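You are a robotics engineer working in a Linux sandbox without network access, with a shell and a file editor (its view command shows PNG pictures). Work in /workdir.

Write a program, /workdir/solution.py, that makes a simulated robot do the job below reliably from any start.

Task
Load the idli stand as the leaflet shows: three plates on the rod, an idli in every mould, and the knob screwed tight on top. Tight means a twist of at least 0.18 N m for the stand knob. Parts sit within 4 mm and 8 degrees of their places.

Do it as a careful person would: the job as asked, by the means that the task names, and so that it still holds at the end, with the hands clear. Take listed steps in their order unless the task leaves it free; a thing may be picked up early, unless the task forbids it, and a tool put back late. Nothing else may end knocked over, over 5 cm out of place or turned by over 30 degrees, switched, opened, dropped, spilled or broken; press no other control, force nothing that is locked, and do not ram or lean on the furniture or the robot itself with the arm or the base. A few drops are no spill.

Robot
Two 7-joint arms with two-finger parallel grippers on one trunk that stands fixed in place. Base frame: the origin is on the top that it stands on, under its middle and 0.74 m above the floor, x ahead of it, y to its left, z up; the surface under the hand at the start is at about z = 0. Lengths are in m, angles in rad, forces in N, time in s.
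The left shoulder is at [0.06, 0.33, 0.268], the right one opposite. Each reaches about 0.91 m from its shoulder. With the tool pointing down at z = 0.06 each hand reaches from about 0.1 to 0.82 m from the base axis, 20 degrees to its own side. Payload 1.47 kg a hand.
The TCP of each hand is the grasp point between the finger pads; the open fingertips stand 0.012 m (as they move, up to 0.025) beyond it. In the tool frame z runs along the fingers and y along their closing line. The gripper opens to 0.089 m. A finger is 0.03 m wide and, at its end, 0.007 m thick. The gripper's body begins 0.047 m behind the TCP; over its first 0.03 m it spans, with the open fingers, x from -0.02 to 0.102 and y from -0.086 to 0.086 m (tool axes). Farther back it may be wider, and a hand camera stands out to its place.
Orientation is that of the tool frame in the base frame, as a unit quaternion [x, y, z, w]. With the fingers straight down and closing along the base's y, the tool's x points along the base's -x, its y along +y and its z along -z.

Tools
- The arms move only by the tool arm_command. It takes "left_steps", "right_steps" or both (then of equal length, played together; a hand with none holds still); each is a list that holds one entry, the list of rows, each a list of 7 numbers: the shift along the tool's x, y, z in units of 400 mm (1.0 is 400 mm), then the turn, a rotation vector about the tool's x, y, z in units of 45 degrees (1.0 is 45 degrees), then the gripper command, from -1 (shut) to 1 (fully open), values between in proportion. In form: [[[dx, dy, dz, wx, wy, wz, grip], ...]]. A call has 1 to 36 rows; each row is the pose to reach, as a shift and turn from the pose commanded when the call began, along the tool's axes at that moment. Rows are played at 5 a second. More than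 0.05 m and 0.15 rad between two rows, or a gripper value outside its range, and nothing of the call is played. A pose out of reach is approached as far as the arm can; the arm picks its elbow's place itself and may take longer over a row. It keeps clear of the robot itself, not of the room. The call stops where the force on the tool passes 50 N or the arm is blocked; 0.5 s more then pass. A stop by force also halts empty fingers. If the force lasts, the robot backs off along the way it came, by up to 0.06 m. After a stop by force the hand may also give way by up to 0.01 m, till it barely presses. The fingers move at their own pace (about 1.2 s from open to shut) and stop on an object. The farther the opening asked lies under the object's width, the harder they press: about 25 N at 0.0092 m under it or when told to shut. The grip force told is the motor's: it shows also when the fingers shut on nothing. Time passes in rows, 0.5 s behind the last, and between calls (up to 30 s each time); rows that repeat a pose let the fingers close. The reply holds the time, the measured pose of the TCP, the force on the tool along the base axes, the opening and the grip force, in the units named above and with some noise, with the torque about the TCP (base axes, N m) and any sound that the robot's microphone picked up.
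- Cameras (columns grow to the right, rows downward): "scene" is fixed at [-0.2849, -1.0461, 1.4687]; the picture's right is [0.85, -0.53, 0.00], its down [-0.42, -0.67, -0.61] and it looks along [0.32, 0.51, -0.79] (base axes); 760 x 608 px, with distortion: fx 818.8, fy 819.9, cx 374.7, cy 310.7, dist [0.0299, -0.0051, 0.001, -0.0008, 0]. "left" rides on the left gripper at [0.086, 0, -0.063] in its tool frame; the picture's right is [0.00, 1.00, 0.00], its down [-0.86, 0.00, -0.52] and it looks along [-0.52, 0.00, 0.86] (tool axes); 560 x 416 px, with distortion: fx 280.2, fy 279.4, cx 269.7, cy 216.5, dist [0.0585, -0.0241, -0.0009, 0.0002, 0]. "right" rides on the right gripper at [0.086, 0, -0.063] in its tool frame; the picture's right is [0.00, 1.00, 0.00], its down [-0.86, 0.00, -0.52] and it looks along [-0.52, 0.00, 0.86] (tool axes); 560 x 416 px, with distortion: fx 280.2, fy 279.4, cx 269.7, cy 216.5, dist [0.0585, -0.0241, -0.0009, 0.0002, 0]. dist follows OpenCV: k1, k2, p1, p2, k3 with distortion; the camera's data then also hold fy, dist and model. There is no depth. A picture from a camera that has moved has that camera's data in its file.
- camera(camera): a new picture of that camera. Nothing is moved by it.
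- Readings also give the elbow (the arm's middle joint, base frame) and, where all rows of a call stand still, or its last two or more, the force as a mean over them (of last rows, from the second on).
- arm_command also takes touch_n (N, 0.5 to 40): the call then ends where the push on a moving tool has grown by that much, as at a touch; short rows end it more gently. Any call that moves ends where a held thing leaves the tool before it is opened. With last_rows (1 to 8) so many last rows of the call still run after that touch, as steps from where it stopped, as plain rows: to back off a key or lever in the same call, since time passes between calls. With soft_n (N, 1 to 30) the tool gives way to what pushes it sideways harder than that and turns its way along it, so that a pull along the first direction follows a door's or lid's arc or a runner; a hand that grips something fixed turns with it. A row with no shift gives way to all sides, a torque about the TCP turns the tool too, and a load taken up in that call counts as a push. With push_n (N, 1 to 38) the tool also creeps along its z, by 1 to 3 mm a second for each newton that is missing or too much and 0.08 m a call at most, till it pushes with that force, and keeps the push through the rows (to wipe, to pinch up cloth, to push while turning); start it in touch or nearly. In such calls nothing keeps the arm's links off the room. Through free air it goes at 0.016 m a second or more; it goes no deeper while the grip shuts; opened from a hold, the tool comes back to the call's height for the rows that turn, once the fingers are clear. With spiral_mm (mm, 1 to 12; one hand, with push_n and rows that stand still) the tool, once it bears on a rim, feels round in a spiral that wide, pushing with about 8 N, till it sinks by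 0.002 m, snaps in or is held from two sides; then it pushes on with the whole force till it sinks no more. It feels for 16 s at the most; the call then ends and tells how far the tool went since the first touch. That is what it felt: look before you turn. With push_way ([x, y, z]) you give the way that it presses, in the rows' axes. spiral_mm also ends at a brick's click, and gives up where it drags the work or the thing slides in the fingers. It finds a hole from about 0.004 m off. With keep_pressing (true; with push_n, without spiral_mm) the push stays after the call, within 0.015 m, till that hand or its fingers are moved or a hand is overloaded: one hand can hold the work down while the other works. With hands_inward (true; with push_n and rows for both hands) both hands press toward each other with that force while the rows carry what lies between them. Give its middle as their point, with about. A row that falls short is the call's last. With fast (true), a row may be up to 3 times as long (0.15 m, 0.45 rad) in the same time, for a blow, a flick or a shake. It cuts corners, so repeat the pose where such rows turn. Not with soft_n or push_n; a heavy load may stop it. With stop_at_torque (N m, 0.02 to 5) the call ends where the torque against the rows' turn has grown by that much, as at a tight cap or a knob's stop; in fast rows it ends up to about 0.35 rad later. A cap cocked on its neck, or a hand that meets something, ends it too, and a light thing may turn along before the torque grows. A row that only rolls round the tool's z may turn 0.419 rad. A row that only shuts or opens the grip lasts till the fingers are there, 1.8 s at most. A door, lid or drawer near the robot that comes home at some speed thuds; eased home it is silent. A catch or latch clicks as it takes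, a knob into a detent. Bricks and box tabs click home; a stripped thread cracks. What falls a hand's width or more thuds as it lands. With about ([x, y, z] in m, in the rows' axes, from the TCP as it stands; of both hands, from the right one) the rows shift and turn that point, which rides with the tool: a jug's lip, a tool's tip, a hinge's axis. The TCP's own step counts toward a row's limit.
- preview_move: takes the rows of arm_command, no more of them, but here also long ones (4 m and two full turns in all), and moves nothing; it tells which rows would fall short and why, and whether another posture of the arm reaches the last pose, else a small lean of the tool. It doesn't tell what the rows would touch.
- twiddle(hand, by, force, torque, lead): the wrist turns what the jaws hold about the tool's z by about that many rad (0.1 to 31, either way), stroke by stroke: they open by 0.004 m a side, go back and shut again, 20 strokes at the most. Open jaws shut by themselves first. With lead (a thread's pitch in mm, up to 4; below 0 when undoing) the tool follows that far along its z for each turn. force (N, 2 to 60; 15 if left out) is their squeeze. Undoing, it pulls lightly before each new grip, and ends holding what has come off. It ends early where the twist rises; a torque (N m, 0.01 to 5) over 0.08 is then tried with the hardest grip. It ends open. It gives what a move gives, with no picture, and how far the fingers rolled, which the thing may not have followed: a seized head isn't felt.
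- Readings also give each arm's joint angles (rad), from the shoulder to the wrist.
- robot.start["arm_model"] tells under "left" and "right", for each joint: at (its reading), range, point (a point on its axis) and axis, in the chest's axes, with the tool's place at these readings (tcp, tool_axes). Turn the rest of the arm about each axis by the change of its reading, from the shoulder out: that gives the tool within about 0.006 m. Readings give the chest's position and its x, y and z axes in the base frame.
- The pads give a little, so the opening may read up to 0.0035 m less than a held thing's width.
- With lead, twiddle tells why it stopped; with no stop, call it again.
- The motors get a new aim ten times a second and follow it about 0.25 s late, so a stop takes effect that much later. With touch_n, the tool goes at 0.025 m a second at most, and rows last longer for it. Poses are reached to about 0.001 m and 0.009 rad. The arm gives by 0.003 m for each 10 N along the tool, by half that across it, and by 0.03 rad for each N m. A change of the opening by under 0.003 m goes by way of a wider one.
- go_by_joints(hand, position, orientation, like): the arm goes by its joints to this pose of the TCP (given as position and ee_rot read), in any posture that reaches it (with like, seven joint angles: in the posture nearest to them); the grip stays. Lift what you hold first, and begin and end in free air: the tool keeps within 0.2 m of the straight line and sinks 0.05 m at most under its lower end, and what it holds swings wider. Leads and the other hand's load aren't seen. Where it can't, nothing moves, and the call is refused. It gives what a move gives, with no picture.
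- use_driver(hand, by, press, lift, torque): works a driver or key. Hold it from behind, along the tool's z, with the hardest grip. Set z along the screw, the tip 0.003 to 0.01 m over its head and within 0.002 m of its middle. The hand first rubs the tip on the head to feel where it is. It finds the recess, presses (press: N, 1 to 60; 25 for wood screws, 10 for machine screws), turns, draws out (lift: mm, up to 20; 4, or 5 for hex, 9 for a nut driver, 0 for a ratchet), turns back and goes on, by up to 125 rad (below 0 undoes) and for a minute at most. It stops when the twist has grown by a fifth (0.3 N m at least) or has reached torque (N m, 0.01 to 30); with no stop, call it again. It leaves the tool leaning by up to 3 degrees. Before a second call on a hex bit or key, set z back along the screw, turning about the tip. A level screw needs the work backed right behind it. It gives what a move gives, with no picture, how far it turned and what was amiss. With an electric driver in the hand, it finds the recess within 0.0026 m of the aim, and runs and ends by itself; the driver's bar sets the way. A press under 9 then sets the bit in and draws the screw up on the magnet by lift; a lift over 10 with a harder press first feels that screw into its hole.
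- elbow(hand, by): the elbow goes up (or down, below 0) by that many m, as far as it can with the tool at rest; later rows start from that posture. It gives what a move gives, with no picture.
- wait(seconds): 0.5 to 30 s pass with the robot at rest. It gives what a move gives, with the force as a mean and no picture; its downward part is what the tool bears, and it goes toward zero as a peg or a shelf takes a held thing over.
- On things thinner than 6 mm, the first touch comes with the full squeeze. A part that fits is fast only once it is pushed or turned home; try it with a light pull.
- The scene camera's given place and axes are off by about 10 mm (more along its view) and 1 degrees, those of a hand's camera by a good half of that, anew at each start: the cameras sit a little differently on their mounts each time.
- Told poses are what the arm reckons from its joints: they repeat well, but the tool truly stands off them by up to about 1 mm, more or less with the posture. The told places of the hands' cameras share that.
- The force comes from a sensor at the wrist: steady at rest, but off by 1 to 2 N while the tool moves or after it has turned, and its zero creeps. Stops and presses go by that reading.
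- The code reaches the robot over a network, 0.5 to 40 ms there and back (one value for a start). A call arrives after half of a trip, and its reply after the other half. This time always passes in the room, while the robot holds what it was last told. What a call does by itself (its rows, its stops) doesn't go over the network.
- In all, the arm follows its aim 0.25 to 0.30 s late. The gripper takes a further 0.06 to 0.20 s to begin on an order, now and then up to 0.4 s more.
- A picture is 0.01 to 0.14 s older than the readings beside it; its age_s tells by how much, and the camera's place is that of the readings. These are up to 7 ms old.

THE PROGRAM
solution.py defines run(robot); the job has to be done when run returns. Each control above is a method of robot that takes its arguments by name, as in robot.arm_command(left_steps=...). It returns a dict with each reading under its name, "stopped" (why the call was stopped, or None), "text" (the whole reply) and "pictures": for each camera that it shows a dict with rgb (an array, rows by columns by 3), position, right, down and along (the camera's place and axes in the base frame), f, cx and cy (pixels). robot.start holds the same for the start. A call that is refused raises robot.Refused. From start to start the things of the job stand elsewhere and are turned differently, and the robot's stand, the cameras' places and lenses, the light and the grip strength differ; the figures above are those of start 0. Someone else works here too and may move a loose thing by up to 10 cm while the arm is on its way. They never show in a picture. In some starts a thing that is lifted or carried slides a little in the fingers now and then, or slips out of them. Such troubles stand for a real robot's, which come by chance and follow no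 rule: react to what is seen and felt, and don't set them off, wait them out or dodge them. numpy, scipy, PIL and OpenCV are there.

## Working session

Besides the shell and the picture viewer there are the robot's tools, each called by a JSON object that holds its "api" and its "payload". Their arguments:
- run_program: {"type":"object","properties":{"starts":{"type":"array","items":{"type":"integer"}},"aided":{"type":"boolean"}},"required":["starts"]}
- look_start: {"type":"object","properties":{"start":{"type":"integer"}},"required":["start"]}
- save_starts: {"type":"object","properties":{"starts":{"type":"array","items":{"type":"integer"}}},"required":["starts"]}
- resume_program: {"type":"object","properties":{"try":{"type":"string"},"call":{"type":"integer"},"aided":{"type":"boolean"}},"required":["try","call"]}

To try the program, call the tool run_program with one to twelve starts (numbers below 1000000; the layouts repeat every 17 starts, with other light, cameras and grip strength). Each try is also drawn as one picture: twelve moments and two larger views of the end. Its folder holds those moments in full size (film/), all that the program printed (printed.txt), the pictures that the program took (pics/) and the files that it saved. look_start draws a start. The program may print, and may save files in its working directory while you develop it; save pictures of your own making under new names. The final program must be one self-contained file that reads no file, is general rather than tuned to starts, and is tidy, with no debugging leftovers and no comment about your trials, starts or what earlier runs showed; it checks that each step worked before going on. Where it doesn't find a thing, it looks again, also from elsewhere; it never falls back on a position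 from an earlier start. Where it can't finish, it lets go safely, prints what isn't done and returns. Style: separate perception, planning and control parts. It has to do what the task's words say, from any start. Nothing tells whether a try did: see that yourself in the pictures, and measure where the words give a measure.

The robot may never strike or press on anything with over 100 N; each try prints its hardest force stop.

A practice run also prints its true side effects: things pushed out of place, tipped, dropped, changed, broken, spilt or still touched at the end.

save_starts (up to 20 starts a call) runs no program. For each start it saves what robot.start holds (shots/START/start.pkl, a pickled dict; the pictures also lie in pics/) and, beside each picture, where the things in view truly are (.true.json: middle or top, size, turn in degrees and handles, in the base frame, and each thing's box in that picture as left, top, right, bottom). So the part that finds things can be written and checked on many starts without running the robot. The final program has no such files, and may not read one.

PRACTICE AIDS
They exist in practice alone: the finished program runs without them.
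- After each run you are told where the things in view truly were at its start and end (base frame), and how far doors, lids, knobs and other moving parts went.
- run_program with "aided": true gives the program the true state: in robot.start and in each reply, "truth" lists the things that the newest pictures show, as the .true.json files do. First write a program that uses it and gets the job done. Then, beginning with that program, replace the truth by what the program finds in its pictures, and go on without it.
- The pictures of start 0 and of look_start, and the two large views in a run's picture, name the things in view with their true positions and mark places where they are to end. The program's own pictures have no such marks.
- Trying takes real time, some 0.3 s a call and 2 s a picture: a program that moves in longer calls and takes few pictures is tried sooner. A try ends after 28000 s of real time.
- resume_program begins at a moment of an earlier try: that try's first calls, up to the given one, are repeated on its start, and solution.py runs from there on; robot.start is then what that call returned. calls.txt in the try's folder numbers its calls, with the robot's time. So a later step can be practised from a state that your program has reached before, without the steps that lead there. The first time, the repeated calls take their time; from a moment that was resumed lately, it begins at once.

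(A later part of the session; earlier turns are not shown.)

```bash
cd /workdir && ls && cat src/00_head.py src/20_planning.py
```

```text
an.py
build.py
cam0.py
ed.py
kin.py
lib0.py
notes.py
pics
pv.py
runs
shots
solution.py
src
start0
t1.py
t10.py
t11.py
t2.py
t3.py
t4.py
t5.py
t6.py
t7.py
t8.py
t9.py
t_common.py
t_plan.py
v
vu.py
"""Loads the idli stand: three staggered plates, an idli in every mould, the knob tight on top.

The file has four parts. Perception finds the things in the hand cameras' pictures, planning
chooses grips and ways, control turns poses into robot calls, and the job puts them together.
Lengths are in m and angles in rad; a pose is a 4 x 4 matrix in the base frame.
"""
import copy
from contextlib import contextmanager
from dataclasses import dataclass, field, replace
from functools import partial
from itertools import product

import cv2
import numpy as np
from scipy import ndimage
from scipy.optimize import least_squares
from scipy.spatial.transform import Rotation

# =============================================================================================
# The parts and the gripper
# =============================================================================================

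UP = np.array([0.0, 0.0, 1.0])
THIRD = 2 * np.pi / 3

# A plate's origin is the lower end of its hole; its x axis points to a mould.
PLATE_RADIUS, PLATE_RIM_Z, PLATE_FACE_Z, PLATE_HEIGHT = 0.0834, 0.0124, 0.012, 0.038
SLEEVE_RADIUS = 0.009
MOULD_ORBIT, MOULD_FLOOR_Z, VENT_ORBIT = 0.0469, 0.0035, 0.008

# The foot's origin is on the table under the rod; its x axis points along a spoke.
RING_OUTER, RING_INNER, RING_Z = 0.066, 0.058, 0.0053
HUB_HEIGHT, ROD_RADIUS, ROD_TOP = 0.020, 0.003, 0.145

# An idli's origin is its middle.
IDLI_RADIUS, IDLI_HALF_HEIGHT = 0.028, 0.0125
IDLI_PROFILE = np.array([(radius, side * z) for side in (-1, 1) for radius, z in (
    (0.0, IDLI_HALF_HEIGHT), (0.0084, 0.0122), (0.014, 0.0115), (0.0182, 0.0102),
    (0.0224, 0.008), (0.0252, 0.0064), (0.0269, 0.0052), (IDLI_RADIUS, 0.0028))])

# The knob's origin is the mouth of its thread.
KNOB_RADIUS, KNOB_HEIGHT = 0.016, 0.030
KNOB_PROFILE = np.array([(0.0097, 0.0), (0.01575, 0.015), (0.01575, 0.0266), (0.0129, KNOB_HEIGHT)])
THREAD_PITCH = 0.001

# The leaflet: the moulds of each plate, from the lowest up, lie this far round from the spokes.
LEAFLET_TURNS = (THIRD / 2, 0.0, THIRD / 2)
STACK_TOP = HUB_HEIGHT + len(LEAFLET_TURNS) * PLATE_HEIGHT
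TIGHT_TORQUE = 0.18

TRAY_HALF, TRAY_FLOOR_HALF, TRAY_FLOOR_Z, TRAY_RIM_Z = 0.125, 0.112, 0.004, 0.009
LEAFLET_HALF, LEAFLET_DEPTH, LEAFLET_HEIGHT, LEAFLET_LEAN = 0.21, 0.193, 0.265, 0.5

FULL_OPENING = 0.089
FINGER_EDGES = np.array([  # from the middle of a pad's end
    [(0.015, 0.0076, -0.015), (0.015, 0.0076, -0.003)],
    [(0.011, 0.0, -0.001), (-0.010, 0.0, -0.001)],
    [(-0.0147, 0.0, -0.005), (-0.0147, 0.0, -0.018)]])
CAMERA_PLACE = np.array([0.086, 0.0, -0.063])
LOOK_DOWN = 0.54  # the tool's pitch at which its camera looks straight down


def fingertip(opening):
    """How far the fingertips stand beyond the TCP."""
    return np.interp(opening, [0.018, 0.032, 0.056, 0.070, 0.089],
                     [0.0251, 0.0249, 0.0219, 0.0187, 0.0121])


class Setback(Exception):
    """A step did not work out; it may be tried again after a new look."""


# =============================================================================================
# Geometry
# =============================================================================================

def frame(position=(0, 0, 0), turn=(0, 0, 0)):
    pose = np.eye(4)
    pose[:3, :3] = Rotation.from_rotvec(turn).as_matrix()
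    pose[:3, 3] = position
    return pose


def tool_frame(position, heading, pitch):
    """Fingers down and the camera toward `heading`; `pitch` raises the camera's side."""
    return frame(position, UP * heading) @ np.diag([1.0, -1, -1, 1]) @ frame(turn=(0, pitch, 0))


def place(pose):
    return pose[..., :3, 3]


def yaw(pose):
    return np.arctan2(pose[..., 1, 0], pose[..., 0, 0])


def tilt(pose):
    return np.arccos(np.clip(pose[2, 2], -1, 1))


def turn_of(pose):
    return Rotation.from_matrix(pose[..., :3, :3]).as_rotvec()


def relative(pose, other):
    """`other` in the axes of `pose`."""
    return np.linalg.inv(pose) @ other


def carry(pose, points):
    """Points given in the axes of a pose (or of each of many poses), in the base frame."""
    return np.asarray(points) @ np.swapaxes(pose[..., :3, :3], -1, -2) + place(pose)[..., None, :]


def shifted(pose, shift):
    pose = pose.copy()
    pose[..., :3, 3] += shift
    return pose


def turned(pose, turn, pivot=None):
    """The pose turned by a rotation vector in base axes, about its own origin or `pivot`."""
    pivot = place(pose) if pivot is None else pivot
    return frame(pivot, turn) @ shifted(pose, -pivot)


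def gap(pose, other):
    """The level distance between two poses."""
    return float(np.linalg.norm((place(pose) - place(other))[:2]))


def wrap(angle, period=2 * np.pi):
    return (angle + period / 2) % period - period / 2


def unit(vectors):
    return vectors / np.maximum(np.linalg.norm(vectors, axis=-1, keepdims=True), 1e-12)


def radial(angles):
    return np.stack([np.cos(angles), np.sin(angles), np.zeros_like(angles)], axis=-1)


def circle(radius, z, count, phase=0.0):
    return radius * radial(phase + np.arange(count) * 2 * np.pi / count) + UP * z


ROD_HULL = np.r_[circle(ROD_RADIUS, HUB_HEIGHT, 8), circle(ROD_RADIUS, ROD_TOP, 8)]
SEATS = circle(MOULD_ORBIT, MOULD_FLOOR_Z + IDLI_HALF_HEIGHT, 3)
VENTS = np.concatenate([MOULD_ORBIT * radial(k * THIRD)
                        + circle(VENT_ORBIT, MOULD_FLOOR_Z, 6, np.pi / 6) for k in range(3)])


# =============================================================================================
# Planning
# =============================================================================================

HEADINGS = np.arange(24) * 2 * np.pi / 24
HOVER = 0.075  # how far over a grip the hand stops to look


class Kinematics:
    """One arm's joints, for many poses at a time."""

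    def __init__(self, model, chest):
        self.at = np.array(model['at'])
        self.low, self.high = np.array(model['range']).T
        self.points = np.array(model['point']) + chest
        self.axes = unit(np.array(model['axis']))
        self.tool = frame(np.array(model['tcp']) + chest,
                          Rotation.from_matrix(np.array(model['tool_axes']).T).as_rotvec())
        self.base = self.points[0] * [1, 1, 0]
        self.sense = np.sign(self.axes[0, 2])

    def forward(self, angles):
        """The tool's poses, and a point on each joint's axis and that axis."""
        chain = np.tile(np.eye(4), (len(angles), 1, 1))
        points, axes = [], []
        for point, axis, change in zip(self.points, self.axes, (angles - self.at).T):
            points.append(carry(chain, [point])[:, 0])
            axes.append(chain[:, :3, :3] @ axis)
            twist = np.zeros((4, 4))
            twist[:3, :3], twist[:3, 3] = np.cross(np.eye(3), axis), np.cross(point, axis)
            sine, cosine = np.sin(change)[:, None, None], np.cos(change)[:, None, None]
            chain = chain @ (np.eye(4) + sine * twist + (1 - cosine) * (twist @ twist))
        return chain @ self.tool, np.stack(points, axis=1), np.stack(axes, axis=1)

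    def polar(self, poses):
        """Distance and direction from the arm's base, and the heading from that direction."""
        x, y, _ = np.moveaxis(place(poses) - self.base, -1, 0)
        direction = np.arctan2(y, x)
        heading = np.arctan2(poses[..., 0, 1], -poses[..., 1, 1])
        return np.hypot(x, y), direction, wrap(heading - direction)

    def solve(self, poses):
        """Elbow-up postures: joint angles, joint places, and strain (inf if out of reach)."""
        distance, direction, swing = self.polar(poses)
        angles = np.tile([0.0, 0.0, 0.0, 2.0, 0.0, 1.0, 0.0], (len(poses), 1))
        angles[:, 0], angles[:, 6] = self.sense * direction, -self.sense * swing
        eagerness = np.array([1, 1, 0.15, 1, 0.5, 1, 1])[:, None]
        for _ in range(14):
            angles = np.clip(angles, self.low + 0.05, self.high - 0.05)
            tools, points, axes = self.forward(angles)
            turn = np.cross(tools[:, :3, :3], poses[:, :3, :3], axis=1).sum(axis=2) / 2
            miss = np.c_[place(poses) - place(tools), 0.3 * turn]
            effect = np.concatenate([np.cross(axes, place(tools)[:, None] - points), 0.3 * axes], 2)
            stiffness = effect.swapaxes(1, 2) @ (eagerness * effect) + 1e-4 * np.eye(6)
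            step = ((eagerness * effect) @ np.linalg.solve(stiffness, miss[..., None]))[..., 0]
            angles = angles + step * np.minimum(1, 0.5 / (np.abs(step).max(1, keepdims=True) + 1e-9))
        room = np.minimum(angles - self.low, self.high - angles)
        strain = (2 * angles[:, 2] ** 2 + 1.5 * angles[:, 4] ** 2
                  + (np.maximum(0.3 - room, 0) ** 2).sum(axis=1) * 60
                  + np.maximum(distance - 0.55, 0) ** 2 * 60
                  + np.maximum(np.abs(swing) - 2.0, 0) ** 2 * 2)
        return angles, points, np.where(np.linalg.norm(miss, axis=1) < 5e-4, strain, np.inf)


@dataclass(frozen=True, eq=False)
class Grip:
    """How one kind of part is held."""
    width: float
    approach: float  # the opening on the way to it
    squeeze: float  # the opening asked while holding it
    release: float
    height: float  # of the held place, over the part's origin
    reaches: dict  # the tool's pitch -> how far the held place lies beyond the TCP
    symmetry: int  # how many of the headings put it down alike
    balls: np.ndarray  # its bulk, as rows of middle and radius

    def tools(self, pose):
        """The tool's poses for a part at this pose, by pitch and heading."""
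        spot = carry(pose, [UP * self.height])[0]
        return np.array([[tool_frame(spot, heading, pitch) @ frame(-UP * reach)
                          for heading in HEADINGS] for pitch, reach in self.reaches.items()])


def ball_ring(radius, z, count, size):
    return np.c_[circle(radius, z, count), np.full(count, size)]


GRIPS = {
    # The tool leans so that the rod can pass between the gripper's body and the camera.
    PLATE: Grip(0.018, 0.04, 0.0, 0.04, 0.030, {LOOK_DOWN: 0.015}, 3,
                np.r_[ball_ring(0.075, 0.009, 24, 0.01), ball_ring(0.05, 0.012, 12, 0.012),
                      ball_ring(0.02, 0.012, 6, 0.012)]),
    IDLI: Grip(0.056, 0.07, 0.048, 0.066, 0.0,
               {0.0: 0.014, -0.2: 0.0152, 0.2: 0.0152, -0.38: 0.0168, 0.38: 0.0168, -0.52: 0.018},
               24, ball_ring(0.016, 0.0, 6, 0.0125)),
    KNOB: Grip(0.032, 0.056, 0.0, 0.044, 0.020, {0.0: 0.016, -0.35: 0.016, 0.35: 0.016}, 24,
               ball_ring(0.0, 0.015, 1, 0.017)),
}


def hand_balls(opening):
    """The bulk of the hand, as rows of middle and radius in the tool's axes."""
    tip, half = fingertip(opening), opening / 2
    finger = [(x, half + 0.0035, tip - z, 0.004) for x in (-0.011, 0, 0.011) for z in (0.002, 0.014)]
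    finger += [(0, half + 0.007, tip - z, 0.009) for z in (0.014, 0.028)]
    finger += [(0, half + 0.014, tip - 0.048, 0.016), (0, half + 0.03, -0.056, 0.018),
               (0.003, 0.03, -0.07, 0.026), (0, 0.018, -0.105, 0.035)]
    middle = [(0.003, 0, -0.07, 0.026), (0, 0, -0.15, 0.045), (0, 0, -0.21, 0.055),
              (-0.042, 0, -0.092, 0.019), (-0.042, 0, -0.108, 0.019),
              (0.05, 0, -0.112, 0.008), (0.068, 0, -0.101, 0.008), (0.094, 0, -0.083, 0.023)]
    return np.array(middle + [(x, side * y, z, r) for x, y, z, r in finger for side in (-1, 1)])


class Obstacles:
    """What one arm has to keep clear of, as upright posts, bars, the tray and the leaflet."""

    def __init__(self, world, base, parked_arm, without=None):
        self.world = world
        self.posts = [(0, 0, 0.055, 0.09), (0.04, 0, 0.045, 0.11), (-0.07, 0, 0.045, 0.11),
                      (*base[:2], 0.068, 0.02), (*base[:2], 0.06, 0.34),
                      (*parked_arm[0][:2], 0.125, 0.34)]
        self.bars = [(UP * 0.11, np.array([-0.17, 0, 1.0]), 0.03)]
        self.bars += [(a, b, 0.08) for a, b in zip(parked_arm, parked_arm[1:])]
        for thing in world.things:
            if thing is not without:
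                self._add(thing.kind, thing.pose, thing.doubt)
        if world.stand:
            self._add_stand(world.stand)

    def _add(self, kind, pose, doubt):
        x, y, z = place(pose)
        steps = {PLATE: [(PLATE_RADIUS, PLATE_RIM_Z), (SLEEVE_RADIUS, PLATE_HEIGHT)],
                 FOOT: [(RING_OUTER, RING_Z), (0.011, HUB_HEIGHT), (ROD_RADIUS, ROD_TOP)],
                 IDLI: [(IDLI_RADIUS, 0.006), (0.02, IDLI_HALF_HEIGHT)],
                 KNOB: [(KNOB_RADIUS, KNOB_HEIGHT)]}[kind]
        self.posts += [(x, y, radius + doubt, z + top) for radius, top in steps]

    def _add_stand(self, stand):
        self._add(FOOT, stand.pose, stand.doubt)
        if stand.turns:
            self._add(PLATE, stand.top, stand.doubt)
        for mould in stand.filled:
            self._add(IDLI, stand.seat(mould), stand.doubt)
        if stand.has_knob:
            self._add(KNOB, shifted(stand.pose, UP * (STACK_TOP + 0.006)), stand.doubt)

    def distance(self, points):
        x, y, z = np.moveaxis(points, -1, 0)
        nearest = self.world.far_edge - 0.01 - x

        def block(out, over):
            return np.where((out > 0) & (over > 0), np.sqrt(out ** 2 + over ** 2),
                            np.maximum(out, over))

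        for px, py, radius, top in self.posts:
            out = np.sqrt((x - px) ** 2 + (y - py) ** 2) - radius
            nearest = np.minimum(nearest, block(out, z - top))
        for start, end, radius in self.bars:
            span = end - start
            along = np.clip((points - start) @ span / (span @ span), 0, 1)[..., None]
            nearest = np.minimum(nearest,
                                 np.linalg.norm(points - start - along * span, axis=-1) - radius)
        if self.world.tray is not None:
            local = np.abs((points - place(self.world.tray)) @ self.world.tray[:3, :2]).max(axis=-1)
            out = np.maximum(local - TRAY_HALF, TRAY_FLOOR_HALF - local)
            nearest = np.minimum(nearest, block(out, z - TRAY_RIM_Z))
        if self.world.leaflet is not None:
            local = (points - place(self.world.leaflet)) @ self.world.leaflet[:3, :2]
            before = (LEAFLET_LEAN * z - local[..., 0]) / np.hypot(1, LEAFLET_LEAN)
            out = np.maximum(before, np.abs(local[..., 1]) - LEAFLET_HALF - 0.01) - 0.003 - 0.05 * z
            nearest = np.minimum(nearest, block(out, z - LEAFLET_HEIGHT - 0.01))
        return nearest

    def clearance(self, tools, balls, lifts):
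        """The room left round the balls, for each lift (rows) of each of the tool's poses."""
        points = carry(tools, balls[:, :3]) + np.multiply.outer(lifts, UP)[:, None, None]
        return (self.distance(points) - balls[:, 3]).min(axis=-1)


def between(start, end, share):
    """The pose that far along the straight way from one pose to another."""
    change = relative(start, end)
    return start @ frame(place(change) * share, turn_of(change) * share)


def in_steps(poses, step, turn=0.14):
    """Evenly spaced poses along a chain of poses, without its first."""
    changes = [relative(a, b) for a, b in zip(poses, poses[1:])]
    marks = np.cumsum([0] + [max(np.linalg.norm(place(change)) / step,
                                 np.linalg.norm(turn_of(change)) / turn, 1e-6) for change in changes])
    stops = np.interp(np.linspace(0, marks[-1], int(np.ceil(marks[-1])) + 1)[1:], marks,
                      np.arange(len(poses)))
    legs = np.minimum(stops.astype(int), len(changes) - 1)
    return [between(poses[leg], poses[leg + 1], stop - leg) for leg, stop in zip(legs, stops)]


@dataclass
class Grasp:
    arm: object
    thing: Thing
    tool: np.ndarray


class Planner:
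    """Chooses arms, grips, viewpoints and ways."""

    def __init__(self, arms, world):
        self.arms, self.world = arms, world
        self.doubted = []  # grasps that did not work out
        self.other_arm = {}  # the other arm's joints: it is parked while this one moves
        for arm, other in zip(arms, arms[::-1]):
            tool = post(other, *PARKING)
            joints = other.kinematics.solve(tool[None])[1]
            self.other_arm[arm] = [*joints[0, [1, 2, 3, 5, 6]], place(tool)]

    def obstacles(self, arm, without=None):
        return Obstacles(self.world, arm.kinematics.base, self.other_arm[arm], without)

    @staticmethod
    def bulk(arm, opening):
        """The hand with what it holds."""
        if not arm.load:
            return hand_balls(opening)
        balls = GRIPS[arm.load.kind].balls
        return np.r_[hand_balls(opening), np.c_[carry(arm.load.hold, balls[:, :3]), balls[:, 3]]]

    def rate(self, arm, tools, balls, rise, margin=0.0, without=None):
        """The cost of coming straight down by `rise` to each of the poses; inf where it can't."""
        shape, tools = tools.shape[:-2], tools.reshape(-1, 4, 4)
        obstacles = self.obstacles(arm, without)
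        _, joints, cost = arm.kinematics.solve(tools)
        able = np.flatnonzero(np.isfinite(cost))
        if len(able):
            tools, joints = tools[able], joints[able]
            lifts = rise * np.linspace(0, 1, int(rise / 0.025) + 2) ** 1.5
            room = obstacles.clearance(tools, balls, lifts).min(axis=0) - margin
            links = np.stack([joints[:, 3], (joints[:, 3] + joints[:, 5]) / 2, joints[:, 5]], 1)
            room = np.minimum(room, obstacles.distance(links).min(axis=1) - 0.045)
            cost[able] = np.maximum(cost[able], arm.kinematics.solve(shifted(tools, UP * rise))[2])
            cost[able] += np.where(room > 0, (np.maximum(0.012 - room, 0) / 0.004) ** 2, np.inf)
        return cost.reshape(shape)

    @staticmethod
    def effort(arm, tools):
        """The cost of getting to each of the poses from where the arm is."""
        swing = arm.kinematics.polar(tools)[2] - arm.kinematics.polar(arm.pose)[2]
        lean = np.abs(tools[..., 2, 0] - arm.pose[2, 0])
        distance = np.linalg.norm((place(tools) - place(arm.pose))[..., :2], axis=-1)
        return 0.15 * np.abs(swing) + lean + np.minimum(20 * distance, 0.5 + distance)

    def placing_costs(self, arm, grip, pose, seats):
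        """The cost of bringing a part to the best of the seats, for each grip on it at `pose`."""
        holds = relative(grip.tools(pose), frame(place(pose), UP * yaw(pose)))
        costs = np.min([self.rate_setdowns(arm, grip, seat @ np.linalg.inv(holds), seat)
                        for seat in seats], axis=0)
        return np.tile(costs.reshape(len(costs), grip.symmetry, -1).min(axis=1), grip.symmetry)

    def rate_setdowns(self, arm, grip, tools, seat):
        """The last few mm, where the fingertips may meet the plate, are left to the touch."""
        rise = ROD_TOP + 0.025 - place(seat)[2]
        return self.rate(arm, shifted(tools, UP * 0.02), hand_balls(grip.release), rise)

    def choose_grasp(self, things, seats, upright=False):
        """The thing, arm and grip that serve best for filling one of the seats."""
        best, choice, placing = np.inf, None, {}
        arms = sorted((arm for arm in self.arms if arm.camera.calibrated), key=lambda a: a.parked)
        for arm, thing in product(arms, things):
            grip = GRIPS[thing.kind]
            tools = grip.tools(thing.pose)
            lean = np.abs(tools[..., 2, 0])
            cost = self.effort(arm, tools) + (1e6 if upright else 10) * lean + 0.7 * arm.parked
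            for failed in self.doubted:
                if gap(failed.thing.pose, thing.pose) < 0.02:
                    apart = np.linalg.norm(tools[..., :3, :3] - failed.tool[:3, :3], axis=(-1, -2))
                    cost += 2 + 8 * (failed.arm is arm) * np.exp(-(apart / 0.6) ** 2)
            key = arm.side, yaw(thing.pose)
            if cost.min() < best and key not in placing:
                placing[key] = self.placing_costs(arm, grip, thing.pose, seats)
            cost += placing.get(key, 0)
            if cost.min() < best:
                on_stand = self.on_stand(thing)
                cost += (self.rate_setdowns(arm, grip, tools, thing.pose) if on_stand else
                         self.rate(arm, tools, hand_balls(grip.approach), HOVER, without=thing))
            if cost.min() < best:
                best, choice = cost.min(), Grasp(arm, thing, tools.reshape(-1, 4, 4)[cost.argmin()])
        if choice is None:
            raise Setback(f'no arm finds a grip on the {things[0].kind.name}')
        return choice

    def on_stand(self, thing):
        stand = self.world.stand
        return gap(thing.pose, stand.pose) < PLATE_RADIUS and place(thing.pose)[2] > HUB_HEIGHT

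    def choose_setdown(self, arm, seats):
        """Which of the seats the load should go to, and the load's turn there."""
        grip = GRIPS[arm.load.kind]
        turns = np.arange(grip.symmetry) * 2 * np.pi / grip.symmetry
        costs = []
        for seat in seats:
            tools = np.array([turned(seat, UP * turn) for turn in turns]) @ np.linalg.inv(arm.load.hold)
            costs.append(self.rate_setdowns(arm, grip, tools, seat) + self.effort(arm, tools))
        if not np.isfinite(np.min(costs)):
            raise Setback(f'the {arm.side} arm finds no way to the stand with its load')
        seat, turn = np.unravel_index(np.argmin(costs), np.shape(costs))
        return seat, turns[turn]

    def viewpoints(self, arm, target, distances):
        """Poses from which the camera sees a point over the fingers, and their costs."""
        sight = unit(np.array([-0.43, 0.0, 0.9]))
        tools = np.array([tool_frame(target, heading, pitch) @ frame(-CAMERA_PLACE - distance * sight)
                          for distance in distances for pitch in (0.45, 0.22, 0.0)
                          for heading in HEADINGS])
        return tools, self.rate(arm, tools, hand_balls(FULL_OPENING), 0.05, margin=0.02)

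    def lookout(self, arms, target, distance):
        """An arm and a handy pose for looking steeply down on a point."""
        for arm in sorted(arms, key=lambda arm: arm.parked):
            tools, costs = self.viewpoints(arm, target, (distance, distance + 0.05, distance + 0.1))
            costs = costs + self.effort(arm, tools) - 3 * tools[:, 2, 0] + 5 * place(tools)[:, 2]
            if np.isfinite(costs.min()):
                return arm, tools[costs.argmin()]
        raise Setback('no camera can be brought over that place')

    def free_spot(self, arm):
        """A pose of the tool over a free spot for its load, near where that came from."""
        load = arm.load
        spots = table_grid(place(load.source), 0.2, load.kind.rest_z, 0.04).reshape(-1, 3)
        tools = np.array([load.tool_for(frame(spot + UP * self.world.floor_under(frame(spot)),
                                              UP * turn))
                          for spot in spots for turn in HEADINGS[::3]])
        costs = (self.rate(arm, tools, self.bulk(arm, GRIPS[load.kind].release), HOVER)
                 + self.effort(arm, tools)
                 + 20 * np.linalg.norm(place(tools) - place(load.source), axis=1))
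        if not np.isfinite(costs.min()):
            raise Setback(f'there is no free spot for the {load.kind.name}')
        return shifted(tools[costs.argmin()], UP * HOVER)

    def calibration_poses(self, arm, target, count=5):
        """Viewpoints on one point that differ as much as they can, in the order of visiting."""
        tools, costs = self.viewpoints(arm, target, (0.2, 0.25, 0.3))
        tools = tools[costs < min(costs.min() + 1.5, 5)]
        if len(tools) < 6 * count:
            return []
        traits = np.c_[tools[:, :3, :3].reshape(-1, 9), 3 * tools[:, 2, 0], 8 * place(tools)[:, 2]]
        chosen = [int(place(tools)[:, 2].argmin())]
        while len(chosen) < count:
            apart = np.linalg.norm(traits[:, None] - traits[chosen], axis=-1).min(axis=1)
            chosen.append(int(apart.argmax()))
        return sorted(tools[chosen], key=lambda tool: arm.kinematics.polar(tool)[2])

    def peek(self, arm, over_rod, view):
        """A pose near `over_rod` from which the stand shows beside the held plate.

        `view` is an earlier picture in which that plate has been hidden.
        """
        stand = self.world.stand
        rim = carry(stand.top, circle(PLATE_RADIUS if stand.turns else RING_OUTER, RING_Z, 36))
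        shifts = [distance * radial(heading) + UP * lift for distance in (0.1, 0.14, 0.18, 0.22)
                  for heading in HEADINGS for lift in (0.02, 0.08)]
        tools = np.array([shifted(turned(over_rod, UP * spin), shift)
                          for spin in (0, -0.7, 0.7) for shift in shifts])
        _, in_view = view.share(view.seen, carry(view.tool @ np.linalg.inv(tools), rim))
        costs = (self.rate(arm, tools, self.bulk(arm, arm.opening), 0.0, margin=0.015)
                 + 12 * (1 - in_view) + 10 * place(tools)[:, 2]
                 + 0.5 * np.abs(arm.kinematics.polar(tools)[2] - arm.kinematics.polar(over_rod)[2])
                 + 5 * np.linalg.norm(place(tools) - place(over_rod), axis=1))
        if not np.isfinite(costs.min()):
            raise Setback('there is no place from which to see the stand past the plate')
        return tools[costs.argmin()]

    def free_roll(self, arm):
        """How far the upright tool can roll back (below 0) and on, about its z, where it is."""
        swing = arm.kinematics.polar(arm.pose)[2]
        rolls = np.arange(-60, 61) * 0.1
        tools = np.array([arm.pose @ frame(turn=UP * roll) for roll in rolls])
        body = hand_balls(GRIPS[KNOB].release)
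        room = self.obstacles(arm).clearance(tools, body[body[:, 2] < -0.04], [-0.008])[0]
        blocked = ((room < 0.012) | (np.abs(swing - rolls) > 2.75)) & (rolls != 0)
        return rolls[blocked & (rolls < 0)].max() + 0.1, rolls[blocked & (rolls > 0)].min() - 0.1

    def way(self, arm, goal, opening):
        """Poses that swing round the arm's base to the goal, no higher than the things demand."""
        start, kinematics = arm.pose, arm.kinematics
        first, last = np.array(kinematics.polar(start)), np.array(kinematics.polar(goal))
        leans = [turned(shifted(pose, -place(pose)), -UP * polar[1:].sum())
                 for pose, polar in ((start, first), (goal, last))]
        count = int(max(gap(start, goal) / 0.02, abs(last - first)[1:].sum() / 0.15)) + 3
        shares = np.linspace(0, 1, count)
        floor = min(place(start)[2], place(goal)[2])
        lifts = np.arange(0, 0.36, 0.015)
        obstacles, balls = self.obstacles(arm), self.bulk(arm, max(opening, arm.opening))
        best = None
        for bulge in (0.0, 0.06, -0.06, 0.14):
            tools = []
            for share in shares:
                distance, direction, swing = first + share * (last - first)
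                spot = (distance + bulge * np.sin(np.pi * share)) * radial(direction)
                tools.append(frame(kinematics.base + spot + UP * floor, UP * (direction + swing))
                             @ between(*leans, share))
            tools = np.array(tools)
            room = obstacles.clearance(tools, balls, lifts)
            need = lifts[(room >= np.minimum(0.015, room.max(axis=0) - 0.002)).argmax(axis=0)]
            need[[0, -1]] = place(start)[2] - floor, place(goal)[2] - floor
            need = np.minimum(np.maximum.accumulate(need), np.maximum.accumulate(need[::-1])[::-1])
            apart = np.maximum(np.abs(np.arange(count) - np.arange(count)[:, None]) - 1, 0)
            tools = shifted(tools, np.multiply.outer((need - 0.02 * apart).max(axis=1), UP))
            faults = np.isinf(kinematics.solve(tools)[2]).sum() + 100 * (room.max(axis=0) < 0).sum()
            if best is None or faults < best[0]:
                best = faults, [*tools, goal]
            if faults == 0:
                break
        if best[0] >= 100:
            raise Setback(f'the {arm.side} arm finds no clear way')
        return best[1]


def post(arm, outward, distance=0.42, height=0.40, pitch=0.45):
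    """A high pose, camera away from the arm's base, `outward` rad round to the arm's own side."""
    direction = outward * np.sign(arm.kinematics.base[1])
    return tool_frame(arm.kinematics.base + distance * radial(direction) + UP * height,
                      direction, pitch)


PARKING = (1.05,)
SURVEY = ((0.0,), (-0.85, 0.40, 0.40, 0.3), (0.8, 0.40, 0.40, 0.3))
SEARCH = ((1.6, 0.36, 0.36, 0.15), (0.4, 0.52, 0.38, 0.5), (0.0, 0.32, 0.3, 0.0),
          (-0.4, 0.52, 0.38, 0.5), (-1.3, 0.36, 0.36, 0.1))
```

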